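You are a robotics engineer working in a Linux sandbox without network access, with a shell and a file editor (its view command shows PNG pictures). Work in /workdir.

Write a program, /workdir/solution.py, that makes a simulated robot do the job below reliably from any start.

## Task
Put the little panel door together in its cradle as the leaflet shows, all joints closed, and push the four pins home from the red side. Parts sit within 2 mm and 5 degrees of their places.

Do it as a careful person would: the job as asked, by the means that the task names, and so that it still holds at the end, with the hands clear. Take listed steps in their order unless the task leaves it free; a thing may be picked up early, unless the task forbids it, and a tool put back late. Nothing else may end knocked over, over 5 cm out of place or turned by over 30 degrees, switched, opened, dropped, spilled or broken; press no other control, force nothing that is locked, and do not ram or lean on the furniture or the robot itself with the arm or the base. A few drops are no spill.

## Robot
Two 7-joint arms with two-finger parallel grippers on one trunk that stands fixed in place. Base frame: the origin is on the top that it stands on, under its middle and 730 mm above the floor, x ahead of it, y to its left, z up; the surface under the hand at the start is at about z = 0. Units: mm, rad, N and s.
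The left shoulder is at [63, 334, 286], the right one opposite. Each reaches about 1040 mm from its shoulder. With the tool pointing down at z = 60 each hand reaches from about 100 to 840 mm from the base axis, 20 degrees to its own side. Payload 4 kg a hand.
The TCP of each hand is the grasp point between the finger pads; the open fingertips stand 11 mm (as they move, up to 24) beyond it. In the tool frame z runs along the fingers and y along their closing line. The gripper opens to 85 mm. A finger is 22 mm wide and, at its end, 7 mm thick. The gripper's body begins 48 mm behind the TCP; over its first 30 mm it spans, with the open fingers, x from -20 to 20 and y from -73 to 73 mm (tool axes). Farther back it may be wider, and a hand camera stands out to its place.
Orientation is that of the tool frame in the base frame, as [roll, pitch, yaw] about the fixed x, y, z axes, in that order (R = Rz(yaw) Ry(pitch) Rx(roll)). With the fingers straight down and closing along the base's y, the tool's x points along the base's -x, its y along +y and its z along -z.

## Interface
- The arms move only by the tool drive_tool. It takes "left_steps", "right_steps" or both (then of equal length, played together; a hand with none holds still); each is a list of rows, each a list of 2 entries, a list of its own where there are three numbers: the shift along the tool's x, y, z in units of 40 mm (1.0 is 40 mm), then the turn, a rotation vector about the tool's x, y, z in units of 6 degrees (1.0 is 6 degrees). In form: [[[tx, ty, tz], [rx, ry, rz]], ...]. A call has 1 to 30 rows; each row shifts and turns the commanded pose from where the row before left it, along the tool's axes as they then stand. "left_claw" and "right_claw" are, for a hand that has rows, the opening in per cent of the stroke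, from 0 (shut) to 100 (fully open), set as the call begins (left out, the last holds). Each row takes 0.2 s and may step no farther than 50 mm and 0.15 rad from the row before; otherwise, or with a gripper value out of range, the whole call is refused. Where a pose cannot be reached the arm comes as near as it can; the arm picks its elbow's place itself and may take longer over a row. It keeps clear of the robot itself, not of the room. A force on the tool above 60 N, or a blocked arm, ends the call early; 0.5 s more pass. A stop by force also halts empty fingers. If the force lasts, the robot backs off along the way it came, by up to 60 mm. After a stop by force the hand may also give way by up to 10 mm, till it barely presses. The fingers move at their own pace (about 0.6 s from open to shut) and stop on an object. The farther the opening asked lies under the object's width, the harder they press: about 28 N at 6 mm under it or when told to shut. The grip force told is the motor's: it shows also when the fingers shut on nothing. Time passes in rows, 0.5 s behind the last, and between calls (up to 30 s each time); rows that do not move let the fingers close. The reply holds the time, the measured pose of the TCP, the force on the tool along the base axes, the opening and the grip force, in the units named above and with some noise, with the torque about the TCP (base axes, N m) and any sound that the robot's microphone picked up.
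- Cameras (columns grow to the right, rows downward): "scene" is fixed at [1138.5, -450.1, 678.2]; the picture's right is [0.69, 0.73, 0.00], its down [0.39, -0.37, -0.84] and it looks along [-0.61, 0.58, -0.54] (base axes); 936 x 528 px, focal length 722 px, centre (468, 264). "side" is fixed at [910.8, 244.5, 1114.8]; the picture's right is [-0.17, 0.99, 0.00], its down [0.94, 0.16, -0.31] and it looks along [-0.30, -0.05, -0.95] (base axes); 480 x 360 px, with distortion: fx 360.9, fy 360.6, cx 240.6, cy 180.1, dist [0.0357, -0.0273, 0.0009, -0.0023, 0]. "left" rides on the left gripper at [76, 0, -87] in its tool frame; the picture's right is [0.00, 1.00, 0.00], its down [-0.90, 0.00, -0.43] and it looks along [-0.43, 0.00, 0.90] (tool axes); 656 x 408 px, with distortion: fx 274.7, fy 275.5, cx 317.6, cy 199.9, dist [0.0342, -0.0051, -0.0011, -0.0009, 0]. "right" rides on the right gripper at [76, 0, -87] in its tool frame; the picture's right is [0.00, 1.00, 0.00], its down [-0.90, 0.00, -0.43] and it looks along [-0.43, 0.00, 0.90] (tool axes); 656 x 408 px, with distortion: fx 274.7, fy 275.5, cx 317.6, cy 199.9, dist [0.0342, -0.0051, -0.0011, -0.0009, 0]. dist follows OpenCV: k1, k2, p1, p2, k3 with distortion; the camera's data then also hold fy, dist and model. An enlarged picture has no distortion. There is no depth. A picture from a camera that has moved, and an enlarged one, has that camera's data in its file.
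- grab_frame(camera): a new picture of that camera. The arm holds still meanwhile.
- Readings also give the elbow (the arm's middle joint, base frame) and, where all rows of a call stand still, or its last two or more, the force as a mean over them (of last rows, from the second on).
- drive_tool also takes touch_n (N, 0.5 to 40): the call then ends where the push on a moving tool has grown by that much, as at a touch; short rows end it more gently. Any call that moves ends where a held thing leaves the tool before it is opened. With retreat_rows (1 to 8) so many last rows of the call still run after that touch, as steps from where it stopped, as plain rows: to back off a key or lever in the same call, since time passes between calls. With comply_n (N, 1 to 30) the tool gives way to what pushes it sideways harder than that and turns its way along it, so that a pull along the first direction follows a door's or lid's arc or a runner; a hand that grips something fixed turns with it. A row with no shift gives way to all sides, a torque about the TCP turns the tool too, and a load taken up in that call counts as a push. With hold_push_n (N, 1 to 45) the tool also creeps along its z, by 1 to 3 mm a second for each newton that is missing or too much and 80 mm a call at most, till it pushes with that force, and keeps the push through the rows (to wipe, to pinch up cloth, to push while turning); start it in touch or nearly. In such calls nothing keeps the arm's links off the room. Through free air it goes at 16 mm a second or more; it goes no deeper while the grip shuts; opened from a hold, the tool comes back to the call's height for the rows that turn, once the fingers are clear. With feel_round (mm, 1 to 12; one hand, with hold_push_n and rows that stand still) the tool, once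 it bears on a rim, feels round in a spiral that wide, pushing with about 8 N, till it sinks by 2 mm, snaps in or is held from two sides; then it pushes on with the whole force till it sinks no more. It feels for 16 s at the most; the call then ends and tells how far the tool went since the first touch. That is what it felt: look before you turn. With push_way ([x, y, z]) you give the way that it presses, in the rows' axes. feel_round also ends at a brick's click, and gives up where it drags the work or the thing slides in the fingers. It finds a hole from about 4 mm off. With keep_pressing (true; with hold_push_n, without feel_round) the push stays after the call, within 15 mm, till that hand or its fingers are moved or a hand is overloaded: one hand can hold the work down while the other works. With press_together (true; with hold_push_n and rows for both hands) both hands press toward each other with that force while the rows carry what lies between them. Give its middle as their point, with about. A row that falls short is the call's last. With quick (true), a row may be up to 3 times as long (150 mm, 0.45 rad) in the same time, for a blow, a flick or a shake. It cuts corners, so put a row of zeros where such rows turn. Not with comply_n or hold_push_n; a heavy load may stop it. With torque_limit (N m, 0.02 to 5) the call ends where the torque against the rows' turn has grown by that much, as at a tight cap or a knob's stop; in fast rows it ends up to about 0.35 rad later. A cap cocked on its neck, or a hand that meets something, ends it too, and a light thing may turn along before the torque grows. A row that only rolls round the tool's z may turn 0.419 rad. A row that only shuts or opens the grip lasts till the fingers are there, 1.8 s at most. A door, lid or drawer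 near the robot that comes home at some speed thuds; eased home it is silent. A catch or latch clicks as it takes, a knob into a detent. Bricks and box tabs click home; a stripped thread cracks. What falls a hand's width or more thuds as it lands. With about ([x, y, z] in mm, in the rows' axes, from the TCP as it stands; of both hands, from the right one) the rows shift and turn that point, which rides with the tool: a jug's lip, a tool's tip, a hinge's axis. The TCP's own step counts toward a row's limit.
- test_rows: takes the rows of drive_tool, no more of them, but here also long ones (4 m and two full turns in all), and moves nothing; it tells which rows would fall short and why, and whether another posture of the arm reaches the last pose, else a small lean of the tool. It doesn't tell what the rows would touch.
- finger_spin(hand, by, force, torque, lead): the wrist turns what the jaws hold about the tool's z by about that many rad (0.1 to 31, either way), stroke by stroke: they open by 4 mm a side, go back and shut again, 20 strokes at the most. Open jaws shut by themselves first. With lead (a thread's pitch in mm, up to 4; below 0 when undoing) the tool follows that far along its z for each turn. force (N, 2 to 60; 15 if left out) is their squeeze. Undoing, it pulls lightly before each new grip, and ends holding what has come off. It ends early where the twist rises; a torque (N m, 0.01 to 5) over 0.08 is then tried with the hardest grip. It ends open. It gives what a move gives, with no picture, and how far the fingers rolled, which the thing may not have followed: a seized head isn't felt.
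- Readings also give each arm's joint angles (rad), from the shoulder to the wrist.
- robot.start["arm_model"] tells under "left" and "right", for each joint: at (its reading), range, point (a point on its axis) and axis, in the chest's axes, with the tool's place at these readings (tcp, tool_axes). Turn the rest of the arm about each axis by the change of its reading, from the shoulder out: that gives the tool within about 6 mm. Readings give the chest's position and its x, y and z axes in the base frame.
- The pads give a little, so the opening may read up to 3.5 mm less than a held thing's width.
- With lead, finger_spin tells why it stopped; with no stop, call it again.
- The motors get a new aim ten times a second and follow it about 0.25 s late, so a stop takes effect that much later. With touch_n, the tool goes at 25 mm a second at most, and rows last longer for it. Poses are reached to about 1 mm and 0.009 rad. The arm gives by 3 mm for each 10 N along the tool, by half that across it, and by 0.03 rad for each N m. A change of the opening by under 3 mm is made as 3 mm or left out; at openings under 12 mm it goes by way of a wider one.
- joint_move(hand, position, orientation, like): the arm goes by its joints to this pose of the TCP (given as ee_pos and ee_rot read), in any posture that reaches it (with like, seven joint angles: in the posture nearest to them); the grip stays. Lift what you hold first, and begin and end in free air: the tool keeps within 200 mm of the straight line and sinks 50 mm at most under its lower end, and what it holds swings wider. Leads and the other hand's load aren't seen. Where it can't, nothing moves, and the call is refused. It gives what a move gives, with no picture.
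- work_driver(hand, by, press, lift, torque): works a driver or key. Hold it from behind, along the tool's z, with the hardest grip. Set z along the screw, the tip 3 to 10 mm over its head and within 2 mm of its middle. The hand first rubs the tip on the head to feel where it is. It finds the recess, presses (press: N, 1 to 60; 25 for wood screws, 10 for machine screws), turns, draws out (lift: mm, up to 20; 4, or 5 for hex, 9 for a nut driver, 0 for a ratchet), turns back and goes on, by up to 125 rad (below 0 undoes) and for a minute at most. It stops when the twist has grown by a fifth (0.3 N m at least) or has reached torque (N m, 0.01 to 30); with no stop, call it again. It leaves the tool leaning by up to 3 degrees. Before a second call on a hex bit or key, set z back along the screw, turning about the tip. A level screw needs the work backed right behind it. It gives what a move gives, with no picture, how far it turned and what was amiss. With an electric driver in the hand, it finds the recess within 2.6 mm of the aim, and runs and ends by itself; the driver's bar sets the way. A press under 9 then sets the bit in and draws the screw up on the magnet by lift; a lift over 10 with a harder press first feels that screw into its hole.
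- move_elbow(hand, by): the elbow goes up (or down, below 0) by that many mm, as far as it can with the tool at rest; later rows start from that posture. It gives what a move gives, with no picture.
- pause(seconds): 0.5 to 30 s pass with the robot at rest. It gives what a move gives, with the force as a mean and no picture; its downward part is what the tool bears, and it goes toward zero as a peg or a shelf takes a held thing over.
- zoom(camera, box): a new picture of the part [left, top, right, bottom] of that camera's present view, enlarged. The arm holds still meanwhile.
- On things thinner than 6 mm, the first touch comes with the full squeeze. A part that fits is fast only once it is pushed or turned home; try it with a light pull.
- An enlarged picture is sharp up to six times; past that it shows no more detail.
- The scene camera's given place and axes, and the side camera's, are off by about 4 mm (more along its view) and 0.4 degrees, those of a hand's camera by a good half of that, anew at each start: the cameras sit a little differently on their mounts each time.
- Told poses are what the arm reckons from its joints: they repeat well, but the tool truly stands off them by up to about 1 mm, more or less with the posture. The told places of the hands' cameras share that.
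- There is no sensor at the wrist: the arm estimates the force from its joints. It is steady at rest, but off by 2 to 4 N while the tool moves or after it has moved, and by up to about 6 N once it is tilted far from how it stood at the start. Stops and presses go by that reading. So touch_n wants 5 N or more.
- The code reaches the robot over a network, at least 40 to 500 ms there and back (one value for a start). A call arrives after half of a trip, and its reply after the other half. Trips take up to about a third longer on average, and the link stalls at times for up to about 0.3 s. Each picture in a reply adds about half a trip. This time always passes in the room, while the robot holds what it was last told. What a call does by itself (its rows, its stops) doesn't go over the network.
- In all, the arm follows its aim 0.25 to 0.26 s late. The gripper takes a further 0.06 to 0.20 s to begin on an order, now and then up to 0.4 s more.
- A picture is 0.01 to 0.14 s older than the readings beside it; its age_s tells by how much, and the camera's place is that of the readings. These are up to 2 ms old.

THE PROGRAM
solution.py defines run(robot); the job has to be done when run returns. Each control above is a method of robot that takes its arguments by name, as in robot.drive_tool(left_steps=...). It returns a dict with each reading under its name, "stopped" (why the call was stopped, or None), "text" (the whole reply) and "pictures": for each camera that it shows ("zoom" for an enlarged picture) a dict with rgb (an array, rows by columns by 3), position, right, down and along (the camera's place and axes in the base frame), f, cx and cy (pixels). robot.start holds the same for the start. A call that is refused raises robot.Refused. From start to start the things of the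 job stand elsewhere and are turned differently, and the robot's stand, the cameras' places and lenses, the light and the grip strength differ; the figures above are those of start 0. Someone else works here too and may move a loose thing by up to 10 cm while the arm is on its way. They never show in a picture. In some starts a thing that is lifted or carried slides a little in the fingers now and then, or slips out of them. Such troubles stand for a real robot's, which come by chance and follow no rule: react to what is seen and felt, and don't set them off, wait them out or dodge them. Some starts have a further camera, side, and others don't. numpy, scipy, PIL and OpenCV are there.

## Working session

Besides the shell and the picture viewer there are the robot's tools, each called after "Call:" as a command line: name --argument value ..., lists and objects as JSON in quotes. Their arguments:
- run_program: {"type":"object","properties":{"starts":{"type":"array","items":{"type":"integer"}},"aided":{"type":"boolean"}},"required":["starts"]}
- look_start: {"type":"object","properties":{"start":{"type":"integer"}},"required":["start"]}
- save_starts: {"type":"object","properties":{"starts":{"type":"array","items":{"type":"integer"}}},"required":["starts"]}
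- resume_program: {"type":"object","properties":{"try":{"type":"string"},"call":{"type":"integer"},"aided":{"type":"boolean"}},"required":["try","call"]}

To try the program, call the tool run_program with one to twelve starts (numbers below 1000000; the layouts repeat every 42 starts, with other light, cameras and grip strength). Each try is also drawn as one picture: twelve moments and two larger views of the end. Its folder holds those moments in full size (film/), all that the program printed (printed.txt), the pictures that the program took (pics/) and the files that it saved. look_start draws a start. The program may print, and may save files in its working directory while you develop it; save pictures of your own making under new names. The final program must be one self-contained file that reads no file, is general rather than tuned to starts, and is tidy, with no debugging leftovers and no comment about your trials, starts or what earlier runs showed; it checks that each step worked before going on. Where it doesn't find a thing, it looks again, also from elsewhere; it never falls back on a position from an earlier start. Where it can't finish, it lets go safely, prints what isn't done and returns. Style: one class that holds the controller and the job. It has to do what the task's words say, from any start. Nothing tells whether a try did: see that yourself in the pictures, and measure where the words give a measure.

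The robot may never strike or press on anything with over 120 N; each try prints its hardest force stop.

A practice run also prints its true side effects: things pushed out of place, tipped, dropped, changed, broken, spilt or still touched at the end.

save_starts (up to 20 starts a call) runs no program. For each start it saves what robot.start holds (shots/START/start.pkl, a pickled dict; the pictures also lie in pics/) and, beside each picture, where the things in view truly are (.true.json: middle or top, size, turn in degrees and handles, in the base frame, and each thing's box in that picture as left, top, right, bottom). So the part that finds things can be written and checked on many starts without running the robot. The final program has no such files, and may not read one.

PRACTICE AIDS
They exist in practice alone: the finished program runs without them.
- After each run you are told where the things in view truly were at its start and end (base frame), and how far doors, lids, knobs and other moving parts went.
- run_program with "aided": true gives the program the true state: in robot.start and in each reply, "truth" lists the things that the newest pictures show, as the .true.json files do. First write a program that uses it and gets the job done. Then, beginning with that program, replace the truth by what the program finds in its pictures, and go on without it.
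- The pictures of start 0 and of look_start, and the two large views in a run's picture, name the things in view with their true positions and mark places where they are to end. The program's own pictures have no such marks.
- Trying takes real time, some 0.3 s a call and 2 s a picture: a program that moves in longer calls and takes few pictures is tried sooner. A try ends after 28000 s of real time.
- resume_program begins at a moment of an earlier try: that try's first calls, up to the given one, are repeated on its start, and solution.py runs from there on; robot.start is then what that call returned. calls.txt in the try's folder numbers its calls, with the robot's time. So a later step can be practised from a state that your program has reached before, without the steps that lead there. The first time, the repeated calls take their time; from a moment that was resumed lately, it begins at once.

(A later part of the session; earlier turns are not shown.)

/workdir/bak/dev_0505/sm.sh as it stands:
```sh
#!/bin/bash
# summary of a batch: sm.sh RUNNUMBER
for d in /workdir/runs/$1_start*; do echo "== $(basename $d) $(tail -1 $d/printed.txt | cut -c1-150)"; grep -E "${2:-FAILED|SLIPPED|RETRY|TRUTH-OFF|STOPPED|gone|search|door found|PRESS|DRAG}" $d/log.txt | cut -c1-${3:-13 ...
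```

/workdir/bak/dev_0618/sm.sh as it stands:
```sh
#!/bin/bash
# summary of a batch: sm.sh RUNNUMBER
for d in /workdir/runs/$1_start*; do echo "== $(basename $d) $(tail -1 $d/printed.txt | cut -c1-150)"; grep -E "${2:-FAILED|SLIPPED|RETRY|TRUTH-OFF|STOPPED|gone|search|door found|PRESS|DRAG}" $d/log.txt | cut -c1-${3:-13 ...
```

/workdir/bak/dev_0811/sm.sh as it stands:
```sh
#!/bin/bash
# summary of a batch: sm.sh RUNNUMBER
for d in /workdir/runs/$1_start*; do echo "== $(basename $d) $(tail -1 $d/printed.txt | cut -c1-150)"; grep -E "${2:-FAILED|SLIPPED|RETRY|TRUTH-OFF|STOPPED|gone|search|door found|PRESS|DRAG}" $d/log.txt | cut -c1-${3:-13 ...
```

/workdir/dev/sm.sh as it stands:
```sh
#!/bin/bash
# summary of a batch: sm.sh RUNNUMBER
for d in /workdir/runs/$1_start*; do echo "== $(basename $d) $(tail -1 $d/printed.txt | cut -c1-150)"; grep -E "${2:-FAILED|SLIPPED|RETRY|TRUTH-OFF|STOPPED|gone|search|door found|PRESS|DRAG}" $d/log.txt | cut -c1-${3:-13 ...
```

Call:
run_program --starts '[10,11,16,17,18,19,20,21,23,24]' --aided true

```text
start 10: the program ran to its end; ended at 1164 s after 636 calls; force stops 0; side effects: none; picture: runs/030_start10/film.png
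truly, at the start (base frame, mm): door cradle middle [535.0, 181.0, 32.0], turned 48.0 degrees; oak stile middle [554.0, -40.0, 27.0], turned 178.0 degrees; oak stile middle [552.0, -110.0, 27.0], turned 178.0 degrees; drawbore pin middle [560.0, -250.0, 17.0], turned 9.0 degrees; drawbore pin middle [411.0, -155.0, 16.0], turned -148.0 degrees; drawbore pin middle [674.0, -75.0, 17.0], turned 105.0 degrees; drawbore pin middle [588.0, -166.0, 16.0], turned 87.0 degrees; oak end rail middle [712.0, 491.0, 18.0], turned -175.0 degrees; oak centre rail middle [556.0, 399.0, 18.0], turned -64.0 degrees; oak end rail middle [431.0, 537.0, 18.0], turned 175.0 degrees; raised walnut panel middle [666.0, 440.0, 78.0], turned 86.0 degrees; raised walnut panel middle [577.0, 527.0, 78.0], turned 86.0 degrees; door leaflet middle [261.0, 235.0, 133.0], turned 92.0 degrees; rail and panel board middle [569.0, 487.0, 25.0], turned 86.0 degrees; stile and pin board middle [552.0, -125.0, 18.0], turned 88.0 degrees
truly, at the end (base frame, mm): door cradle middle [535.0, 181.0, 32.0], turned 48.0 degrees; oak stile middle [535.0, 182.0, 57.0], turned -132.0 degrees; oak stile middle [535.0, 182.0, 211.0], turned -132.0 degrees; drawbore pin middle [466.0, 88.0, 205.0], turned 49.0 degrees; drawbore pin middle [466.0, 87.0, 63.0], turned 47.0 degrees; drawbore pin middle [622.0, 261.0, 63.0], turned 48.0 degrees; drawbore pin middle [621.0, 262.0, 205.0], turned 61.0 degrees; oak end rail middle [613.0, 269.0, 134.0], turned -132.0 degrees; oak centre rail middle [535.0, 182.0, 134.0], turned -132.0 degrees; oak end rail middle [457.0, 95.0, 134.0], turned 48.0 degrees; raised walnut panel middle [575.0, 226.0, 134.0], turned 48.0 degrees; raised walnut panel middle [497.0, 139.0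, 134.0], turned 48.0 degrees; black star knob middle [415.0, -605.0, 14.0], turned -90.0 degrees; new featherboard middle [316.0, -505.0, 7.0], turned 176.0 degrees
The door is assembled and pinned.

start 11: the program ran to its end; ended at 1004 s after 583 calls; force stops 0; side effects: none; picture: runs/030_start11/film.png
truly, at the start (base frame, mm): door cradle middle [536.0, 232.0, 32.0], turned -173.0 degrees; oak stile middle [559.0, -62.0, 27.0], turned 177.0 degrees; oak stile middle [555.0, -132.0, 27.0], turned 177.0 degrees; drawbore pin middle [529.0, -14.0, 26.0], turned -2.0 degrees; drawbore pin middle [454.0, -11.0, 26.0], turned 151.0 degrees; drawbore pin middle [727.0, -111.0, 7.0], turned 7.0 degrees; drawbore pin middle [336.0, -59.0, 7.0], turned 162.0 degrees; oak end rail middle [398.0, 500.0, 18.0], turned -176.0 degrees; oak centre rail middle [609.0, 552.0, 18.0], turned 158.0 degrees; oak end rail middle [539.0, 591.0, 80.0], turned -156.0 degrees; raised walnut panel middle [641.0, 438.0, 78.0], turned 89.0 degrees; raised walnut panel middle [548.0, 519.0, 78.0], turned 89.0 degrees; rail and panel board middle [542.0, 479.0, 25.0], turned 89.0 degrees; door leaflet middle [263.0, 177.0, 133.0], turned 90.0 degrees; stile and pin board middle [555.0, -147.0, 18.0], turned 87.0 degrees
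truly, at the end (base frame, mm): door cradle middle [536.0, 230.0, 32.0], turned -173.0 degrees; oak stile middle [537.0, 230.0, 57.0], turned 7.0 degrees; oak stile middle [537.0, 230.0, 211.0], turned 7.0 degrees; drawbore pin middle [419.0, 226.0, 63.0], turned -160.0 degrees; drawbore pin middle [651.0, 256.0, 63.0], turned -173.0 degrees; drawbore pin middle [651.0, 256.0, 205.0], turned -172.0 degrees; drawbore pin middle [419.0, 226.0, 205.0], turned -169.0 degrees; oak end rail middle [420.0, 215.0, 134.0], turned 7.0 degrees; oak centre rail middle [537.0, 230.0, 134.0], turned 7.0 degrees; oak end rail middle [653.0, 245.0, 134.0], turned -173.0 degrees; raised walnut panel middle [478.0, 222.0, 134.0], turned -173.0 degrees; raised walnut panel middle [595.0, 237.0, 134.0], turned -173.0 degrees; black star knob middle [415.0, -605.0, 14.0], turned -90.0 degrees; new featherboard middle [316.0, -505.0, 7.0], turned 176.0 degrees; rail and panel board middle [541.0, 479.0, 25.0], turned 89.0 degrees
The door is assembled and pinned.

start 16: the program ran to its end; ended at 1122 s after 591 calls; force stops 0; side effects: none; picture: runs/030_start16/film.png
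truly, at the start (base frame, mm): door cradle middle [574.0, 162.0, 32.0], turned -5.0 degrees; oak stile middle [558.0, -79.0, 27.0], turned 176.0 degrees; oak stile middle [554.0, -149.0, 27.0], turned 176.0 degrees; drawbore pin middle [418.0, -191.0, 16.0], turned -135.0 degrees; drawbore pin middle [670.0, -37.0, 26.0], turned 156.0 degrees; drawbore pin middle [665.0, -186.0, 16.0], turned 77.0 degrees; drawbore pin middle [584.0, -213.0, 16.0], turned 113.0 degrees; oak end rail middle [700.0, 455.0, 18.0], turned -13.0 degrees; oak centre rail middle [409.0, 585.0, 18.0], turned -62.0 degrees; oak end rail middle [501.0, 513.0, 18.0], turned -9.0 degrees; raised walnut panel middle [653.0, 439.0, 78.0], turned 93.0 degrees; raised walnut panel middle [554.0, 514.0, 78.0], turned 93.0 degrees; door leaflet middle [262.0, 117.0, 133.0], turned 90.0 degrees; stile and pin board middle [553.0, -164.0, 18.0], turned 86.0 degrees; rail and panel board middle [551.0, 474.0, 25.0], turned 93.0 degrees
truly, at the end (base frame, mm): door cradle middle [574.0, 162.0, 32.0], turned -5.0 degrees; oak stile middle [575.0, 162.0, 57.0], turned -5.0 degrees; oak stile middle [575.0, 162.0, 211.0], turned 175.0 degrees; drawbore pin middle [690.0, 141.0, 63.0], turned -5.0 degrees; drawbore pin middle [457.0, 161.0, 63.0], turned -4.0 degrees; drawbore pin middle [457.0, 161.0, 205.0], turned -4.0 degrees; drawbore pin middle [691.0, 141.0, 205.0], turned -6.0 degrees; oak end rail middle [691.0, 152.0, 134.0], turned 175.0 degrees; oak centre rail middle [574.0, 162.0, 134.0], turned 175.0 degrees; oak end rail middle [458.0, 172.0, 134.0], turned -5.0 degrees; raised walnut panel middle [633.0, 157.0, 134.0], turned 175.0 degrees; raised walnut panel middle [516.0, 167.0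, 134.0], turned 175.0 degrees; black star knob middle [415.0, -605.0, 14.0], turned -90.0 degrees; new featherboard middle [316.0, -505.0, 7.0], turned 176.0 degrees; rail and panel board middle [551.0, 474.0, 25.0], turned 93.0 degrees
The door is assembled and pinned.

start 17: the program ran to its end; ended at 993 s after 582 calls; force stops 0; side effects: none; picture: runs/030_start17/film.png
truly, at the start (base frame, mm): door cradle middle [592.0, 175.0, 32.0], turned 127.0 degrees; oak stile middle [591.0, -88.0, 27.0], turned 4.0 degrees; oak stile middle [549.0, -125.0, 27.0], turned -177.0 degrees; drawbore pin middle [474.0, -259.0, 16.0], turned 78.0 degrees; drawbore pin middle [469.0, -29.0, 16.0], turned 116.0 degrees; drawbore pin middle [525.0, -46.0, 16.0], turned 19.0 degrees; drawbore pin middle [581.0, -26.0, 16.0], turned 155.0 degrees; oak end rail middle [397.0, 438.0, 15.0], turned 180.0 degrees; oak centre rail middle [504.0, 402.0, 18.0], turned 156.0 degrees; oak end rail middle [523.0, 617.0, 18.0], turned -179.0 degrees; raised walnut panel middle [666.0, 450.0, 78.0], turned 85.0 degrees; raised walnut panel middle [579.0, 538.0, 78.0], turned 85.0 degrees; stile and pin board middle [550.0, -140.0, 18.0], turned 93.0 degrees; door leaflet middle [284.0, 227.0, 133.0], turned 90.0 degrees; rail and panel board middle [570.0, 499.0, 25.0], turned 85.0 degrees; orange featherboard middle [316.0, -410.0, 7.0], turned -179.0 degrees
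truly, at the end (base frame, mm): door cradle middle [592.0, 175.0, 32.0], turned 127.0 degrees; oak stile middle [592.0, 175.0, 57.0], turned 127.0 degrees; oak stile middle [592.0, 174.0, 211.0], turned 128.0 degrees; drawbore pin middle [673.0, 88.0, 205.0], turned 127.0 degrees; drawbore pin middle [530.0, 275.0, 63.0], turned 129.0 degrees; drawbore pin middle [530.0, 274.0, 205.0], turned 141.0 degrees; drawbore pin middle [673.0, 88.0, 63.0], turned 130.0 degrees; oak end rail middle [521.0, 267.0, 134.0], turned -53.0 degrees; oak centre rail middle [592.0, 174.0, 134.0], turned -53.0 degrees; oak end rail middle [664.0, 82.0, 134.0], turned 128.0 degrees; raised walnut panel middle [628.0, 128.0, 134.0], turned 127.0 degrees; raised walnut panel middle [557.0, 221.0, 134.0], turned 127.0 degrees; black star knob middle [415.0, -605.0, 14.0], turned -90.0 degrees; new featherboard middle [316.0, -505.0, 7.0], turned 176.0 degrees; rail and panel board middle [569.0, 499.0, 25.0], turned 85.0 degrees
The door is assembled and pinned.

start 18: the program ran to its end; ended at 1062 s after 600 calls; force stops 0; side effects: none; picture: runs/030_start18/film.png
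truly, at the start (base frame, mm): door cradle middle [567.0, 235.0, 32.0], turned 151.0 degrees; oak stile middle [535.0, 5.0, 27.0], turned -178.0 degrees; oak stile middle [538.0, -65.0, 27.0], turned -178.0 degrees; drawbore pin middle [406.0, -148.0, 17.0], turned 155.0 degrees; drawbore pin middle [703.0, -133.0, 26.0], turned -125.0 degrees; drawbore pin middle [693.0, 35.0, 26.0], turned 47.0 degrees; drawbore pin middle [679.0, -212.0, 11.0], turned 146.0 degrees; oak end rail middle [384.0, 596.0, 16.0], turned 137.0 degrees; oak centre rail middle [399.0, 670.0, 15.0], turned -52.0 degrees; oak end rail middle [580.0, 643.0, 18.0], turned -101.0 degrees; raised walnut panel middle [650.0, 487.0, 78.0], turned 88.0 degrees; raised walnut panel middle [557.0, 570.0, 78.0], turned 88.0 degrees; rail and panel board middle [551.0, 530.0, 25.0], turned 88.0 degrees; orange featherboard middle [316.0, -360.0, 7.0], turned -179.0 degrees; new featherboard middle [316.0, -455.0, 7.0], turned 176.0 degrees; black star knob middle [415.0, -555.0, 14.0], turned -90.0 degrees
truly, at the end (base frame, mm): door cradle middle [567.0, 235.0, 32.0], turned 151.0 degrees; oak stile middle [567.0, 235.0, 57.0], turned -29.0 degrees; oak stile middle [567.0, 235.0, 211.0], turned 151.0 degrees; drawbore pin middle [675.0, 189.0, 205.0], turned 152.0 degrees; drawbore pin middle [469.0, 301.0, 63.0], turned -26.0 degrees; drawbore pin middle [675.0, 190.0, 63.0], turned 156.0 degrees; drawbore pin middle [470.0, 301.0, 205.0], turned -28.0 degrees; oak end rail middle [670.0, 179.0, 134.0], turned 151.0 degrees; oak centre rail middle [567.0, 235.0, 134.0], turned 151.0 degrees; oak end rail middle [464.0, 291.0, 134.0], turned -29.0 degrees; raised walnut panel middle [516.0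, 263.0, 134.0], turned 151.0 degrees; raised walnut panel middle [619.0, 207.0, 134.0], turned 151.0 degrees; black star knob middle [415.0, -555.0, 14.0], turned -90.0 degrees; rail and panel board middle [550.0, 530.0, 25.0], turned 88.0 degrees; new featherboard middle [316.0, -455.0, 7.0], turned 176.0 degrees
The door is assembled and pinned.

start 19: the program ran to its end; ended at 993 s after 608 calls; force stops 0; side effects: none; picture: runs/030_start19/film.png
truly, at the start (base frame, mm): door cradle middle [510.0, 180.0, 32.0], turned 90.0 degrees; oak stile middle [427.0, -89.0, 27.0], turned 180.0 degrees; oak stile middle [538.0, -127.0, 27.0], turned -176.0 degrees; drawbore pin middle [426.0, -26.0, 16.0], turned -41.0 degrees; drawbore pin middle [691.0, -227.0, 17.0], turned -15.0 degrees; drawbore pin middle [452.0, -175.0, 16.0], turned -106.0 degrees; drawbore pin middle [508.0, -179.0, 16.0], turned -135.0 degrees; oak end rail middle [585.0, 360.0, 14.0], turned 60.0 degrees; oak centre rail middle [566.0, 463.0, 27.0], turned 69.0 degrees; oak end rail middle [392.0, 501.0, 18.0], turned -160.0 degrees; raised walnut panel middle [648.0, 484.0, 78.0], turned 96.0 degrees; raised walnut panel middle [546.0, 554.0, 78.0], turned 96.0 degrees; stile and pin board middle [539.0, -142.0, 18.0], turned 94.0 degrees; orange featherboard middle [316.0, -410.0, 7.0], turned -179.0 degrees; new featherboard middle [316.0, -505.0, 7.0], turned 176.0 degrees; door leaflet middle [253.0, 174.0, 133.0], turned 93.0 degrees
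truly, at the end (base frame, mm): door cradle middle [510.0, 180.0, 32.0], turned 90.0 degrees; oak stile middle [510.0, 180.0, 57.0], turned 90.0 degrees; oak stile middle [510.0, 181.0, 211.0], turned -90.0 degrees; drawbore pin middle [522.0, 64.0, 63.0], turned 89.0 degrees; drawbore pin middle [521.0, 298.0, 205.0], turned 87.0 degrees; drawbore pin middle [521.0, 297.0, 63.0], turned 90.0 degrees; drawbore pin middle [521.0, 64.0, 205.0], turned -86.0 degrees; oak end rail middle [510.0, 298.0, 134.0], turned -90.0 degrees; oak centre rail middle [510.0, 181.0, 134.0], turned -90.0 degrees; oak end rail middle [510.0, 64.0, 134.0], turned 90.0 degrees; raised walnut panel middle [510.0, 239.0, 134.0], turned 90.0 degrees; raised walnut panel middle [510.0, 122.0, 134.0], turned 90.0 degrees; black star knob middle [415.0, -605.0, 14.0], turned -90.0 degrees; new featherboard middle [316.0, -505.0, 7.0], turned 176.0 degrees; rail and panel board middle [545.0, 513.0, 25.0], turned 96.0 degrees
The door is assembled and pinned.

start 20: the program ran to its end; ended at 1244 s after 594 calls; force stops 0; side effects: none; picture: runs/030_start20/film.png
truly, at the start (base frame, mm): door cradle middle [581.0, 183.0, 32.0], turned 92.0 degrees; oak stile middle [550.0, -38.0, 27.0], turned 175.0 degrees; oak stile middle [544.0, -108.0, 27.0], turned 175.0 degrees; drawbore pin middle [607.0, 4.0, 26.0], turned 120.0 degrees; drawbore pin middle [462.0, -142.0, 16.0], turned 174.0 degrees; drawbore pin middle [692.0, -179.0, 16.0], turned -37.0 degrees; drawbore pin middle [561.0, -244.0, 16.0], turned 163.0 degrees; oak end rail middle [381.0, 574.0, 28.0], turned -82.0 degrees; oak centre rail middle [481.0, 394.0, 25.0], turned 161.0 degrees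; oak end rail middle [426.0, 440.0, 18.0], turned -166.0 degrees; raised walnut panel middle [649.0, 528.0, 78.0], turned 98.0 degrees; raised walnut panel middle [544.0, 594.0, 78.0], turned 98.0 degrees; door leaflet middle [262.0, 165.0, 133.0], turned 89.0 degrees; stile and pin board middle [543.0, -123.0, 18.0], turned 85.0 degrees; orange featherboard middle [316.0, -410.0, 7.0], turned -179.0 degrees
truly, at the end (base frame, mm): door cradle middle [581.0, 183.0, 32.0], turned 92.0 degrees; oak stile middle [581.0, 183.0, 57.0], turned -88.0 degrees; oak stile middle [580.0, 183.0, 211.0], turned -88.0 degrees; drawbore pin middle [589.0, 300.0, 205.0], turned -101.0 degrees; drawbore pin middle [588.0, 300.0, 63.0], turned 89.0 degrees; drawbore pin middle [596.0, 67.0, 63.0], turned 92.0 degrees; drawbore pin middle [596.0, 67.0, 205.0], turned 77.0 degrees; oak end rail middle [577.0, 300.0, 134.0], turned -88.0 degrees; oak centre rail middle [581.0, 183.0, 134.0], turned -88.0 degrees; oak end rail middle [585.0, 66.0, 134.0], turned 92.0 degrees; raised walnut panel middle [579.0, 242.0, 134.0], turned 92.0 degrees; raised walnut panel middle [583.0, 125.0, 134.0], turned 92.0 degrees; black star knob middle [415.0, -605.0, 14.0], turned -90.0 degrees; new featherboard middle [316.0, -505.0, 7.0], turned 176.0 degrees; rail and panel board middle [545.0, 554.0, 25.0], turned 98.0 degrees
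Stopped: there is no way to press the second upper pin home. Not done: second upper pin

start 21: the program ran to its end; ended at 1311 s after 647 calls; force stops 0; side effects: none; picture: runs/030_start21/film.png
truly, at the start (base frame, mm): door cradle middle [582.0, 177.0, 32.0], turned -91.0 degrees; oak stile middle [599.0, -33.0, 27.0], turned 178.0 degrees; oak stile middle [548.0, -127.0, 27.0], turned 176.0 degrees; drawbore pin middle [718.0, -278.0, 8.0], turned -39.0 degrees; drawbore pin middle [385.0, -173.0, 26.0], turned -146.0 degrees; drawbore pin middle [520.0, -160.0, 16.0], turned 10.0 degrees; drawbore pin middle [448.0, -82.0, 16.0], turned -125.0 degrees; oak end rail middle [594.0, 394.0, 35.0], turned -16.0 degrees; oak centre rail middle [568.0, 368.0, 18.0], turned 70.0 degrees; oak end rail middle [394.0, 431.0, 15.0], turned 175.0 degrees; raised walnut panel middle [659.0, 450.0, 78.0], turned 94.0 degrees; raised walnut panel middle [560.0, 524.0, 78.0], turned 94.0 degrees; door leaflet middle [270.0, 229.0, 133.0], turned 88.0 degrees; rail and panel board middle [557.0, 483.0, 25.0], turned 94.0 degrees; stile and pin board middle [547.0, -142.0, 18.0], turned 86.0 degrees
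truly, at the end (base frame, mm): door cradle middle [582.0, 177.0, 32.0], turned -91.0 degrees; oak stile middle [582.0, 177.0, 57.0], turned 89.0 degrees; oak stile middle [582.0, 177.0, 211.0], turned -91.0 degrees; drawbore pin middle [573.0, 295.0, 205.0], turned 87.0 degrees; drawbore pin middle [569.0, 61.0, 63.0], turned -92.0 degrees; drawbore pin middle [569.0, 60.0, 205.0], turned 77.0 degrees; drawbore pin middle [572.0, 294.0, 63.0], turned -92.0 degrees; oak end rail middle [580.0, 61.0, 134.0], turned 89.0 degrees; oak centre rail middle [582.0, 178.0, 134.0], turned -91.0 degrees; oak end rail middle [584.0, 294.0, 134.0], turned -91.0 degrees; raised walnut panel middle [581.0, 119.0, 134.0], turned -91.0 degrees; raised walnut panel middle [583.0, 236.0, 134.0], turned -91.0 degrees; black star knob middle [415.0, -605.0, 14.0], turned -90.0 degrees; new featherboard middle [316.0, -505.0, 7.0], turned 176.0 degrees; rail and panel board middle [557.0, 483.0, 25.0], turned 94.0 degrees
The door is assembled and pinned.

start 23: the program ran to its end; ended at 1005 s after 609 calls; force stops 0; side effects: none; picture: runs/030_start23/film.png
truly, at the start (base frame, mm): door cradle middle [510.0, 180.0, 32.0], turned 90.0 degrees; oak stile middle [543.0, -66.0, 27.0], turned -174.0 degrees; oak stile middle [550.0, -135.0, 27.0], turned -174.0 degrees; drawbore pin middle [419.0, -33.0, 26.0], turned 95.0 degrees; drawbore pin middle [745.0, -187.0, 8.0], turned -172.0 degrees; drawbore pin middle [614.0, -180.0, 16.0], turned -151.0 degrees; drawbore pin middle [621.0, -8.0, 26.0], turned 29.0 degrees; oak end rail middle [313.0, 499.0, 9.0], turned -83.0 degrees; oak centre rail middle [617.0, 426.0, 18.0], turned 0.0 degrees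; oak end rail middle [423.0, 567.0, 33.0], turned 109.0 degrees; raised walnut panel middle [665.0, 465.0, 78.0], turned 93.0 degrees; raised walnut panel middle [566.0, 540.0, 78.0], turned 93.0 degrees; rail and panel board middle [563.0, 500.0, 25.0], turned 93.0 degrees; door leaflet middle [261.0, 221.0, 133.0], turned 89.0 degrees; stile and pin board middle [551.0, -150.0, 18.0], turned 96.0 degrees
truly, at the end (base frame, mm): door cradle middle [510.0, 180.0, 32.0], turned 90.0 degrees; oak stile middle [510.0, 180.0, 57.0], turned -90.0 degrees; oak stile middle [510.0, 181.0, 211.0], turned 90.0 degrees; drawbore pin middle [521.0, 298.0, 205.0], turned -89.0 degrees; drawbore pin middle [521.0, 64.0, 205.0], turned -90.0 degrees; drawbore pin middle [521.0, 297.0, 63.0], turned 89.0 degrees; drawbore pin middle [521.0, 63.0, 63.0], turned -94.0 degrees; oak end rail middle [510.0, 298.0, 134.0], turned -90.0 degrees; oak centre rail middle [510.0, 181.0, 134.0], turned 90.0 degrees; oak end rail middle [510.0, 63.0, 134.0], turned 90.0 degrees; raised walnut panel middle [510.0, 239.0, 134.0], turned 90.0 degrees; raised walnut panel middle [510.0, 122.0, 134.0], turned 90.0 degrees; black star knob middle [415.0, -605.0, 14.0], turned -90.0 degrees; new featherboard middle [316.0, -505.0, 7.0], turned 176.0 degrees; rail and panel board middle [562.0, 500.0, 25.0], turned 93.0 degrees
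The door is assembled and pinned.

start 24: the program ran to its end; ended at 1054 s after 636 calls; force stops 0; side effects: none; picture: runs/030_start24/film.png
truly, at the start (base frame, mm): door cradle middle [536.0, 217.0, 32.0], turned 176.0 degrees; oak stile middle [579.0, -46.0, 27.0], turned 179.0 degrees; oak stile middle [578.0, -116.0, 27.0], turned 179.0 degrees; drawbore pin middle [504.0, -268.0, 11.0], turned -147.0 degrees; drawbore pin middle [601.0, 3.0, 26.0], turned -6.0 degrees; drawbore pin middle [523.0, -81.0, 16.0], turned 61.0 degrees; drawbore pin middle [686.0, -166.0, 16.0], turned 51.0 degrees; oak end rail middle [474.0, 441.0, 44.0], turned -99.0 degrees; oak centre rail middle [544.0, 617.0, 17.0], turned 164.0 degrees; oak end rail middle [707.0, 394.0, 18.0], turned 150.0 degrees; raised walnut panel middle [663.0, 435.0, 78.0], turned 87.0 degrees; raised walnut panel middle [573.0, 520.0, 78.0], turned 87.0 degrees; stile and pin board middle [577.0, -131.0, 18.0], turned 89.0 degrees; door leaflet middle [256.0, 175.0, 133.0], turned 87.0 degrees; orange featherboard middle [316.0, -410.0, 7.0], turned -179.0 degrees
truly, at the end (base frame, mm): door cradle middle [536.0, 216.0, 32.0], turned 176.0 degrees; oak stile middle [536.0, 216.0, 57.0], turned -4.0 degrees; oak stile middle [536.0, 216.0, 211.0], turned -4.0 degrees; drawbore pin middle [420.0, 235.0, 205.0], turned -3.0 degrees; drawbore pin middle [420.0, 235.0, 63.0], turned -8.0 degrees; drawbore pin middle [653.0, 220.0, 63.0], turned 178.0 degrees; drawbore pin middle [654.0, 220.0, 205.0], turned 177.0 degrees; oak end rail middle [419.0, 223.0, 134.0], turned -4.0 degrees; oak centre rail middle [536.0, 216.0, 134.0], turned -4.0 degrees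; oak end rail middle [653.0, 209.0, 134.0], turned 176.0 degrees; raised walnut panel middle [478.0, 220.0, 134.0], turned 177.0 degrees; raised walnut panel middle [594.0, 212.0, 134.0], turned 177.0 degrees; black star knob middle [415.0, -605.0, 14.0], turned -90.0 degrees; new featherboard middle [316.0, -505.0, 7.0], turned 176.0 degrees
The door is assembled and pinned.
```

```bash
cd /workdir && bash dev/sm.sh 030 "FAILED|SLIPPED|RETRY|TRUTH-OFF|STOPPED|gone|door found|PRESS|DRAG|SCOOP|REFUSED" 140 10; grep -n -E "RESULT|PRESS|PLAN|depth|END" runs/030_start20/log.txt | tail -32 | cut -c1-330
```

```text
== 030_start10 The door is assembled and pinned.
493 TRUTH-OFF drawbore pin [560.0 -250.0 18.0] 9.00 115 7.13
554 FAILED pin
554 SLIPPED pin [656.2 229.8 205.0] 0.00
555 TRUTH-OFF drawbore pin [692.0 178.0 8.0] 49.00 90 120.63
== 030_start11 The door is assembled and pinned.
170 REFUSED joint_move it found no way there; nothing moved
363 TRUTH-OFF oak stile [537.0 225.0 211.0] 7.00 178 7.94
495 TRUTH-OFF drawbore pin [507.0 -133.0 17.0] 171.00 90 100.48
497 FAILED pin
558 PRESS second lower pin left 1.19 [inf inf 1.1 1.1 0.4 0.5 0.3 3.6 0.8 inf] [-0.2 -0.5 -0.8]
== 030_start16 The door is assembled and pinned.
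419 REFUSED joint_move it found no way there; nothing moved
548 REFUSED joint_move it found no way there; nothing moved
== 030_start17 The door is assembled and pinned.
494 TRUTH-OFF oak stile [586.0 169.0 211.0] 128.00 177 9.09
536 TRUTH-OFF oak stile [585.0 169.0 211.0] 127.00 177 10.01
565 PRESS second upper pin left 0.89 [inf inf inf inf 2.4 2.5 0.2 0.2 0.5 0.0] [0.4 -0.9 -0.3]
573 TRUTH-OFF oak stile [587.0 170.0 211.0] 128.00 178 7.10
573 TRUTH-OFF drawbore pin [524.0 269.0 205.0] 125.00 90 9.21
== 030_start18 The door is assembled and pinned.
397 TRUTH-OFF drawbore pin [675.0 189.0 63.0] 156.00 92 7.19
510 TRUTH-OFF oak stile [563.0 227.0 211.0] 151.00 177 8.49
513 TRUTH-OFF oak stile [563.0 228.0 211.0] 151.00 177 7.56
516 TRUTH-OFF drawbore pin [681.0 200.0 203.0] 156.00 96 9.57
522 PRESS first upper pin left 11.65 [inf inf inf inf 0.0 0.0 0.2 0.1 0.5 0.0] [0.3 -0.9 -0.2]
528 TRUTH-OFF oak stile [562.0 227.0 211.0] 151.00 177 8.51
528 TRUTH-OFF drawbore pin [675.0 188.0 205.0] 152.00 94 11.07
528 TRUTH-OFF drawbore pin [466.0 293.0 205.0] -29.00 89 7.82
529 TRUTH-OFF drawbore pin [675.0 189.0 205.0] 152.00 93 10.18
531 TRUTH-OFF drawbore pin [679.0 196.0 203.0] 154.00 96 9.74
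== 030_start19 The door is assembled and pinned.
98 RETRY bottom stile
111 RETRY bottom stile
496 TRUTH-OFF oak stile [502.0 181.0 211.0] -90.00 177 7.47
508 TRUTH-OFF drawbore pin [526.0 64.0 204.0] -82.00 93 7.47
515 PRESS first upper pin right 5.50 [inf inf inf inf inf inf 1.6 1.8 0.5 0.0] [-0.3 0.9 -0.3]
523 TRUTH-OFF drawbore pin [517.0 64.0 205.0] -90.00 90 8.75
531 PRESS first upper pin right 1.40 [inf inf inf inf inf inf 1.6 1.8 0.5 0.0] [-0.3 0.9 -0.3]
539 TRUTH-OFF drawbore pin [513.0 64.0 205.0] -93.00 89 8.51
== 030_start20 Stopped: there is no way to press the second upper pin home. Not done: second upper pin
224 REFUSED joint_move it found no way there; nothing moved
505 PRESS first upper pin left 1.50 [inf inf inf inf inf inf inf inf 1.4 2.1] [-0.2 -0.8 -0.5]
513 TRUTH-OFF drawbore pin [589.0 66.0 205.0] 91.00 90 8.78
589 PRESS second upper pin left 1.46 [inf inf inf inf inf inf inf inf inf inf] [-1.0 -0.0 -0.0]
== 030_start21 The door is assembled and pinned.
97 RETRY bottom stile
255 REFUSED joint_move it found no way there; nothing moved
495 TRUTH-OFF oak stile [589.0 178.0 211.0] -90.00 177 7.11
510 PRESS second upper pin left 2.84 [inf inf 0.8 0.2 0.0 0.0 0.1 0.0 0.5 0.0] [0.7 0.6 -0.4]
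518 TRUTH-OFF oak stile [592.0 178.0 211.0] -90.00 177 10.84
518 TRUTH-OFF drawbore pin [577.0 61.0 206.0] 118.00 89 10.89
553 TRUTH-OFF oak stile [591.0 177.0 212.0] -91.00 177 9.26
561 TRUTH-OFF drawbore pin [564.0 295.0 204.0] 80.00 96 8.07
565 PRESS first upper pin left 8.40 [inf inf inf inf 1.7 1.7 0.1 0.0 0.5 0.0] [0.5 0.7 -0.4]
574 TRUTH-OFF oak stile [591.0 177.0 211.0] -91.00 176 9.71
== 030_start23 The door is assembled and pinned.
97 RETRY bottom stile
231 REFUSED joint_move it found no way there; nothing moved
445 STOPPED joint_move stopped (right hand): the held thing left the tool; the commanded pose is now the measured one
445 FAILED pin
445 SLIPPED pin [701.2 -89.0 114.0] 0.00
446 TRUTH-OFF drawbore pin [643.0 -98.0 17.0] -151.00 90 113.48
498 PRESS first upper pin right 1.40 [inf inf inf inf inf inf 1.6 1.8 0.6 0.0] [-0.3 0.9 -0.3]
506 TRUTH-OFF oak stile [502.0 181.0 211.0] 89.00 177 7.33
506 TRUTH-OFF drawbore pin [513.0 64.0 205.0] -91.00 89 8.22
525 REFUSED joint_move it found no way there; nothing moved
== 030_start24 The door is assembled and pinned.
220 RETRY first end rail
229 RETRY first end rail
394 PRESS second lower pin left 3.08 [inf inf inf 1.2 0.4 0.5 0.2 3.6 0.8 inf] [-0.0 -0.5 -0.9]
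494 TRUTH-OFF oak stile [535.0 206.0 211.0] -3.00 176 10.16
497 TRUTH-OFF oak stile [535.0 207.0 211.0] -3.00 177 9.16
499 RETRY second upper pin
520 TRUTH-OFF oak stile [535.0 208.0 211.0] -3.00 177 7.26
523 TRUTH-OFF drawbore pin [420.0 238.0 204.0] -2.00 93 7.73
524 TRUTH-OFF drawbore pin [420.0 239.0 204.0] -2.00 93 8.70
529 PRESS second upper pin left 4.15 [0.4 0.4 0.0 0.1 0.0 0.0 0.2 0.0 0.5 0.0] [0.2 -0.9 -0.4]
219:332 RESULT second panel 0.70 0.23 ([0.2 0.2] [0.3 0.3]) st[-1,0,57]/0 ra[116,-1,134]/180 ra[-1,-1,134]/0 ra[-118,0,134]/0 pa[57,-1,134]/0 pa[-60,-1,134]/0
221:332 PLAN top stile ((left top stile [0.0 0.0 0.7] 18 [0.0 0.0 -1.0] [-0.0 -0.0 -1.0])) 0.80 740.20
249:367 RESULT top stile 0.75 0.05 ([0.1 -0.0] [0.2 0.2]) st[-1,0,57]/0 st[-1,0,211]/180 ra[116,0,134]/180 ra[-1,0,134]/0 ra[-118,0,134]/0 pa[57,0,134]/0 pa[-60,0,134]/0
251:367 PLAN first lower pin ((left second lower pin [1.0 1.4 2.3] 15 [-0.0 -0.2 -1.0] [-0.2 -0.5 -0.8])) 0.80 801.20
266:395   depth 9.86 nominal 9.94 0.77 st[-1,0,57]/0 st[-1,1,211]/180 pi[116,-27,63]/90 ra[116,1,134]/180 ra[-1,1,134]/
268:398   depth 19.18 nominal 19.48 0.78 st[-1,0,57]/0 st[-1,2,211]/180 pi[116,-17,64]/90 ra[116,1,134]/180 ra[-1,1,134]/
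270:401   depth 25.25 nominal 25.63 0.79 st[-1,0,57]/0 st[-1,3,211]/180 pi[116,-11,64]/90 ra[116,2,134]/180 ra[-1,1,134]/
274:405 RESULT second lower pin 0.82 0.41 ([-0.4 -0.4] [0.9 1.3]) st[-1,0,57]/0 st[-1,1,211]/180 pi[116,-11,63]/92 ra[116,1,134]/180 ra[-1,1,134]/0 ra[-118,0,134]/0 pa[57,1,134]/0 pa[-60,0,134]/0
276:405 PLAN first lower pin ((right None [0.1 0.8 0.6] 15 [-0.1 -0.0 -1.0] [0.0 0.0 -1.0]) (right first lower pin [1.8 1.4 4.6] 15 [-0.2 -0.1 -1.0] [-0.3 0.7 -0.7])) 0.80 867.80
298:452   depth 9.07 nominal 9.12 0.80 st[-1,0,57]/0 st[-1,2,211]/180 pi[116,-10,63]/92 pi[-117,-26,63]/90 ra[116,2,134
300:455   depth 19.63 nominal 19.62 0.79 st[-1,0,57]/0 st[-1,2,211]/180 pi[116,-10,63]/92 pi[-117,-15,63]/90 ra[116,2,134
302:459   depth 23.59 nominal 24.14 0.80 st[0,0,57]/0 st[-1,2,211]/180 pi[117,-10,63]/92 pi[-117,-11,63]/90 ra[116,2,134]
306:463 RESULT first lower pin 0.82 0.17 ([-0.2 -0.2] [0.7 1.3]) st[0,0,57]/0 st[0,1,211]/180 pi[117,-10,63]/92 pi[-117,-11,63]/92 ra[116,1,134]/180 ra[-1,1,134]/0 ra[-118,0,134]/0 pa[57,1,134]/0 pa[-60,0,134]/0
308:463 PLAN first upper pin ((right first upper pin [0.0 2.3 0.9] 15 [-0.0 0.1 -1.0] [-0.0 1.0 0.0])) 0.80 983.00
323:489   depth 4.41 nominal 9.42 0.79 st[0,0,57]/0 st[1,5,211]/178 pi[117,-11,63]/92 pi[-117,-11,63]/92 pi[-117,-25,20
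324:492   depth 9.51 nominal 10.20 0.81 st[0,0,57]/0 st[1,1,211]/180 pi[117,-11,63]/92 pi[-116,-11,63]/92 pi[-117,-24,20
326:495   depth 18.99 nominal 19.62 0.81 st[0,0,57]/0 st[0,0,211]/180 pi[117,-11,63]/92 pi[-116,-11,63]/92 pi[-116,-15,20
328:498   depth 21.79 nominal 26.22 0.74 st[0,0,57]/0 st[1,4,211]/179 pi[117,-11,63]/92 pi[-116,-11,63]/92 pi[-117,-8,206
332:502 RESULT first upper pin 0.87 1.40 ([1.4 1.4] [0.8 1.6]) st[0,0,57]/0 st[0,0,211]/180 pi[117,-11,63]/92 pi[-116,-11,63]/92 pi[-117,-13,205]/92 ra[117,0,134]/180 ra[0,0,134]/0 ra[-117,1,134]/0 pa[58,0,134]/0 pa[-58,0,134]/0
336:505 RESULT first upper pin 0.87 1.55 ([1.5 1.5] [1.7 1.3]) st[0,0,57]/0 st[0,-1,211]/180 pi[117,-11,63]/92 pi[-117,-12,63]/92 pi[-118,-13,205]/92 ra[117,0,134]/180 ra[0,0,134]/0 ra[-117,0,134]/0 pa[58,0,134]/0 pa[-58,-1,134]/0
337:505 PRESS first upper pin left 1.50 [inf inf inf inf inf inf inf inf 1.4 2.1] [-0.2 -0.8 -0.5]
343:517 RESULT first upper pin 0.00 0.00 ([0.0 0.0] [0.0 0.0]) st[0,0,57]/0 st[-1,-1,211]/180 pi[117,-11,63]/92 pi[-117,-11,63]/92 pi[-118,-12,205]/92 ra[117,0,134]/180 ra[0,0,134]/0 ra[-117,-1,134]/0 pa[58,0,134]/0 pa[-58,0,134]/0
347:521 RESULT first upper pin 0.83 0.04 ([0.0 -0.0] [1.4 1.3]) st[0,0,57]/0 st[0,-1,211]/180 pi[117,-11,63]/92 pi[-117,-11,63]/92 pi[-118,-12,205]/92 ra[117,-1,134]/180 ra[0,-1,134]/0 ra[-117,-1,134]/0 pa[58,-1,134]/0 pa[-58,-1,134]/0
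349:521 PLAN second upper pin ((right None [2.0 0.0 1.8] 15 [0.0 0.9 -0.5] [0.2 -0.5 -0.9]) (left second upper pin [0.3 0.6 0.8] 15 [0.0 0.0 -1.0] [0.0 -0.7 -0.7])) 0.80 1087.40
371:573   depth 8.99 nominal 9.12 0.78 st[0,0,57]/0 st[-1,0,211]/180 pi[116,-25,205]/91 pi[116,-11,63]/92 pi[-117,-11,6
373:576   depth 14.42 nominal 18.63 0.74 st[0,0,57]/0 st[-1,4,211]/179 pi[117,-16,206]/91 pi[116,-11,63]/92 pi[-117,-11,6
374:579   depth 18.99 nominal 18.78 0.78 st[0,0,57]/0 st[0,0,211]/180 pi[118,-16,206]/91 pi[116,-11,63]/92 pi[-117,-11,63
376:582   depth 21.78 nominal 27.13 0.73 st[0,0,57]/1 st[-1,5,212]/179 pi[116,-7,206]/91 pi[116,-11,63]/92 pi[-117,-11,63
380:586 RESULT second upper pin 0.88 1.40 ([1.4 1.4] [0.3 1.2]) st[0,0,57]/0 st[-1,0,211]/180 pi[116,-13,205]/92 pi[116,-11,63]/92 pi[-117,-11,63]/92 pi[-117,-12,205]/92 ra[117,0,134]/180 ra[0,0,134]/0 ra[-118,0,134]/0 pa[59,0,134]/0 pa[-59,0,134]/0
384:589 RESULT second upper pin 0.86 1.50 ([1.5 1.4] [1.0 2.1]) st[0,0,57]/0 st[0,0,211]/180 pi[116,-14,205]/92 pi[117,-12,63]/92 pi[-117,-11,63]/92 pi[-117,-12,205]/92 ra[117,-1,134]/180 ra[0,-1,134]/0 ra[-117,-1,134]/0 pa[59,-1,134]/0 pa[-58,-1,134]/0
385:589 PRESS second upper pin left 1.46 [inf inf inf inf inf inf inf inf inf inf] [-1.0 -0.0 -0.0]
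386:592 END 1239.40 st[0,0,57]/0 st[0,0,211]/180 pi[116,-14,205]/92 pi[117,-12,63]/92 pi[-117,-11,63]/92 pi[-117,-12,205]/92 ra[117,-1,134]/180 ra[0,-1,134]/0 ra[-117,-1,134]/0 pa[59,-1,134]/0 pa[-58,-1,134]/0
```

```bash
cd /workdir && for s in 19 21 23; do echo == $s; grep -n -A34 "PLAN bottom stile" runs/030_start$s/log.txt | cut -c1-200 | head -40; done
```

```text
== 19
33:71 PLAN bottom stile ((left bottom stile [1.8 0.3 2.8] 18 [0.0 0.0 -1.0] [-0.0 0.0 -1.0])) 0.80 178.40
34-74 hover stile [0.3 0.7 0.4][-0.0 -0.2 0.2] 0.94 221.04 0.35
35-76     advance True 1.20 [-1.0 0.0 2.0] 39.10
36-77 hover stile [0.4 0.0 0.6][0.1 -0.2 0.0] 0.94 218.85 0.33
37-81     advance True 0.33 [-1.0 0.9 1.5] 39.10
38-82 closed [-0.1 0.3 0.5][-0.1 0.0 0.0] 18.10 [-0.5 0.6 1.5]
39-87   door [-0.1 0.3 0.1][-0.0 -0.0 0.0] (0.85 146.40) False
40-87   scene [-4.4 2.0 -7.1][-0.3 0.7 0.1] 0.75 390.05
41-87   part [-0.1 -0.1 -0.5][0.4 -0.5 0.1] ((0.84 190.99) (0.84 123.04))
42-87   room 3.19
43-88     advance True 0.53 [-0.4 0.4 0.2] 18.10
44-90   door [0.1 0.0 0.3][0.0 0.0 -0.0] (0.78 174.26) False
45-90   scene [-0.1 -0.3 -0.2][0.0 0.0 0.0] 0.75 340.52
46-90   part [0.1 0.2 -0.5][-0.0 -0.3 0.0] ((0.88 196.73) (0.83 119.52))
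47-94     advance True 0.47 [0.1 1.1 1.0] 18.10
48-95     advance True 1.48 [-1.0 3.5 3.2] 18.10
49-96     advance False 13.96 [-0.9 2.2 2.4] 18.10
50-98   door [-0.3 0.2 -0.3][-0.0 -0.0 0.0] (0.85 156.55) False
51-98   scene [0.5 0.0 0.5][0.0 0.0 -0.0] 0.76 338.01
52-98   part [-0.3 -0.4 -0.5][-2.3 -0.1 -0.1] ((0.92 192.65) (0.78 101.35))
53-98   misfit -7 12.40
54-98 RETRY bottom stile
55-101     advance True 0.77 [-0.3 2.0 0.1] 18.10
56-103   door [0.2 -0.3 -0.0][0.0 0.0 0.0] (0.74 169.07) False
57-103   scene [-0.3 0.3 -0.0][-0.0 0.0 -0.0] 0.75 340.47
58-103   part [0.2 -0.2 0.2][0.2 -0.2 0.0] ((0.88 196.09) (0.84 117.55))
59-107     advance True 0.70 [1.2 0.6 1.1] 18.10
60-108     advance True 1.62 [0.0 3.0 3.8] 18.10
61-109     advance False 14.02 [0.1 2.0 3.1] 18.10
62-111   door [0.1 0.4 -0.1][-0.0 -0.0 -0.0] (0.84 156.27) False
63-111   scene [0.0 -0.5 0.0][0.0 0.0 0.0] 0.76 336.10
64-111   part [-0.2 -0.4 -0.4][-2.6 0.0 0.1] ((0.92 200.01) (0.78 99.32))
65-111   misfit -7 12.68
66-111 RETRY bottom stile
67-114     advance True 0.89 [-0.4 1.7 0.4] 18.10
== 21
34:69 PLAN bottom stile ((left bottom stile [1.8 0.0 2.8] 18 [0.0 -0.0 -1.0] [-0.0 -0.0 -1.0])) 0.80 183.90
35-72 hover stile [1.2 -1.3 0.4][-0.0 0.0 -0.2] 0.94 224.34 0.73
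36-74     advance True 1.07 [-0.5 -0.1 -0.3] 41.20
37-75 hover stile [-0.4 0.3 0.6][-0.0 0.1 0.0] 0.95 216.51 0.66
38-79     advance True 0.17 [1.3 -0.3 0.2] 41.20
39-80 closed [0.5 -0.1 0.6][-0.1 0.1 -0.2] 17.90 [1.7 -0.4 0.3]
40-85   door [-0.1 -0.3 -0.0][-0.0 -0.0 -0.0] (0.76 160.56) False
41-85   scene [-3.1 1.5 4.0][-0.0 0.1 -0.0] 0.76 360.27
42-85   part [0.7 -0.1 -1.2][0.1 0.4 -0.0] ((0.83 200.08) (0.90 155.22))
43-85   room 4.04
44-86     advance True 0.73 [0.2 -0.2 -1.3] 17.90
45-88   door [0.0 0.4 0.1][-0.0 0.0 0.0] (0.82 169.34) False
46-88   scene [-0.0 -0.5 0.0][0.0 -0.1 0.0] 0.74 340.95
47-88   part [0.1 0.3 -0.1][-0.2 -0.3 0.0] ((0.83 200.51) (0.84 154.81))
48-92     advance True 1.53 [1.0 -0.5 -1.2] 17.90
49-93     advance True 3.40 [-2.2 1.5 3.4] 17.90
50-95     advance False 12.66 [0.7 1.4 0.4] 17.90
51-97   door [0.0 -0.1 -0.0][-0.0 0.0 0.0] (0.87 157.39) False
52-97   scene [-0.1 0.3 -0.3][-0.0 0.0 -0.1] 0.79 321.46
53-97   part [0.1 -0.8 0.4][-2.0 0.3 0.0] ((0.86 197.98) (0.79 129.06))
54-97   misfit -7 11.78
55-97 RETRY bottom stile
56-100     advance True 0.92 [0.3 1.4 -0.4] 17.90
57-102   door [-0.1 -0.0 -0.1][-0.0 0.0 0.0] (0.84 160.13) False
58-102   scene [0.3 -0.1 0.4][0.0 -0.1 0.0] 0.73 340.95
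59-102   part [-0.4 0.2 -0.6][-0.3 -0.1 -0.0] ((0.83 196.62) (0.82 152.62))
60-106     advance True 0.76 [-0.1 -0.2 0.6] 17.90
61-107     advance True 0.61 [0.7 0.2 1.0] 17.90
62-108     advance False 6.85 [-0.6 1.1 1.3] 17.90
63-110   door [0.3 0.1 0.2][-0.0 0.0 0.0] (0.78 163.10) False
64-110   scene [-0.1 -0.1 -0.2][0.0 0.0 -0.1] 0.79 318.22
65-110   part [0.2 0.2 0.5][0.2 0.4 -0.1] ((0.87 196.55) (0.81 126.43))
66-110   misfit -7 0.19
67-114   door [-0.1 -0.3 -0.1][0.0 0.0 -0.1] (0.83 513.53) False
68-114   scene [-0.3 0.8 -0.4][0.0 0.0 0.0] 0.79 559.99
== 23
35:70 PLAN bottom stile ((left bottom stile [1.8 0.0 2.8] 18 [-0.0 0.0 -1.0] [-0.0 -0.0 -1.0])) 0.80 165.40
36-73 hover stile [0.8 0.2 1.2][-0.2 -0.3 0.3] 0.93 221.80 0.70
37-75     advance True 1.08 [-1.2 0.2 1.0] 41.20
38-76 hover stile [-0.4 0.2 1.1][-0.2 0.1 0.0] 0.94 218.59 0.67
39-80     advance True 0.91 [-1.1 -0.4 0.6] 41.20
40-81 closed [0.3 0.0 -0.6][0.2 -0.0 0.3] 18.20 [-1.7 -0.1 0.2]
41-86   door [0.4 -0.1 -0.1][-0.0 -0.0 0.0] (0.90 143.18) False
42-86   scene [0.0 -0.9 -4.1][-0.3 -0.1 0.0] 0.79 426.60
43-86   part [-0.4 1.4 0.1][0.1 -0.2 0.2] ((0.86 185.05) (0.90 142.39))
44-86   room 1.52
45-87     advance True 0.41 [-1.2 0.8 0.3] 18.20
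46-89   door [-0.2 0.2 0.2][0.0 -0.0 0.0] (0.82 150.55) False
47-89   scene [0.4 -0.7 0.2][-0.0 0.1 0.0] 0.77 354.81
48-89   part [-0.3 0.4 0.2][-0.1 -0.4 0.0] ((0.89 186.57) (0.92 139.96))
49-93     advance True 1.04 [0.4 1.2 0.9] 18.20
50-94     advance True 1.23 [-0.8 2.0 4.5] 18.20
51-95     advance False 12.13 [-0.5 -0.4 2.2] 18.20
52-97   door [0.4 0.2 -0.1][-0.0 0.1 -0.0] (0.86 157.07) False
53-97   scene [-0.7 0.3 -0.4][0.0 -0.1 0.0] 0.79 343.42
54-97   part [0.3 -0.3 0.1][-2.3 0.2 0.0] ((0.93 186.05) (0.85 114.51))
55-97   misfit -7 10.77
56-97 RETRY bottom stile
57-100     advance True 0.89 [0.4 -0.9 -2.6] 18.20
58-102   door [-0.1 -0.2 0.1][0.0 0.0 0.0] (0.82 149.89) False
59-102   scene [0.4 -0.3 0.4][-0.0 0.0 0.0] 0.77 354.08
60-102   part [-0.1 -0.4 -0.4][-0.1 0.0 -0.0] ((0.90 184.56) (0.93 141.09))
61-106     advance True 0.55 [-0.2 -1.3 0.1] 18.20
62-107     advance True 0.55 [-0.1 -1.7 -0.6] 18.20
63-108     advance False 6.95 [-0.1 -1.2 1.5] 18.20
64-110   door [0.1 0.2 -0.2][-0.0 0.0 -0.0] (0.87 167.63) False
65-110   scene [-0.1 -0.2 0.0][-0.0 -0.1 0.0] 0.79 352.50
66-110   part [0.0 0.3 -0.4][-0.0 0.1 -0.0] ((0.93 184.56) (0.86 111.40))
67-110   misfit -7 0.31
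68-114   door [-0.7 -0.3 0.3][0.0 0.0 0.1] (0.88 474.61) False
69-114   scene [0.3 0.9 -0.7][0.0 0.0 -0.1] 0.80 530.16
```

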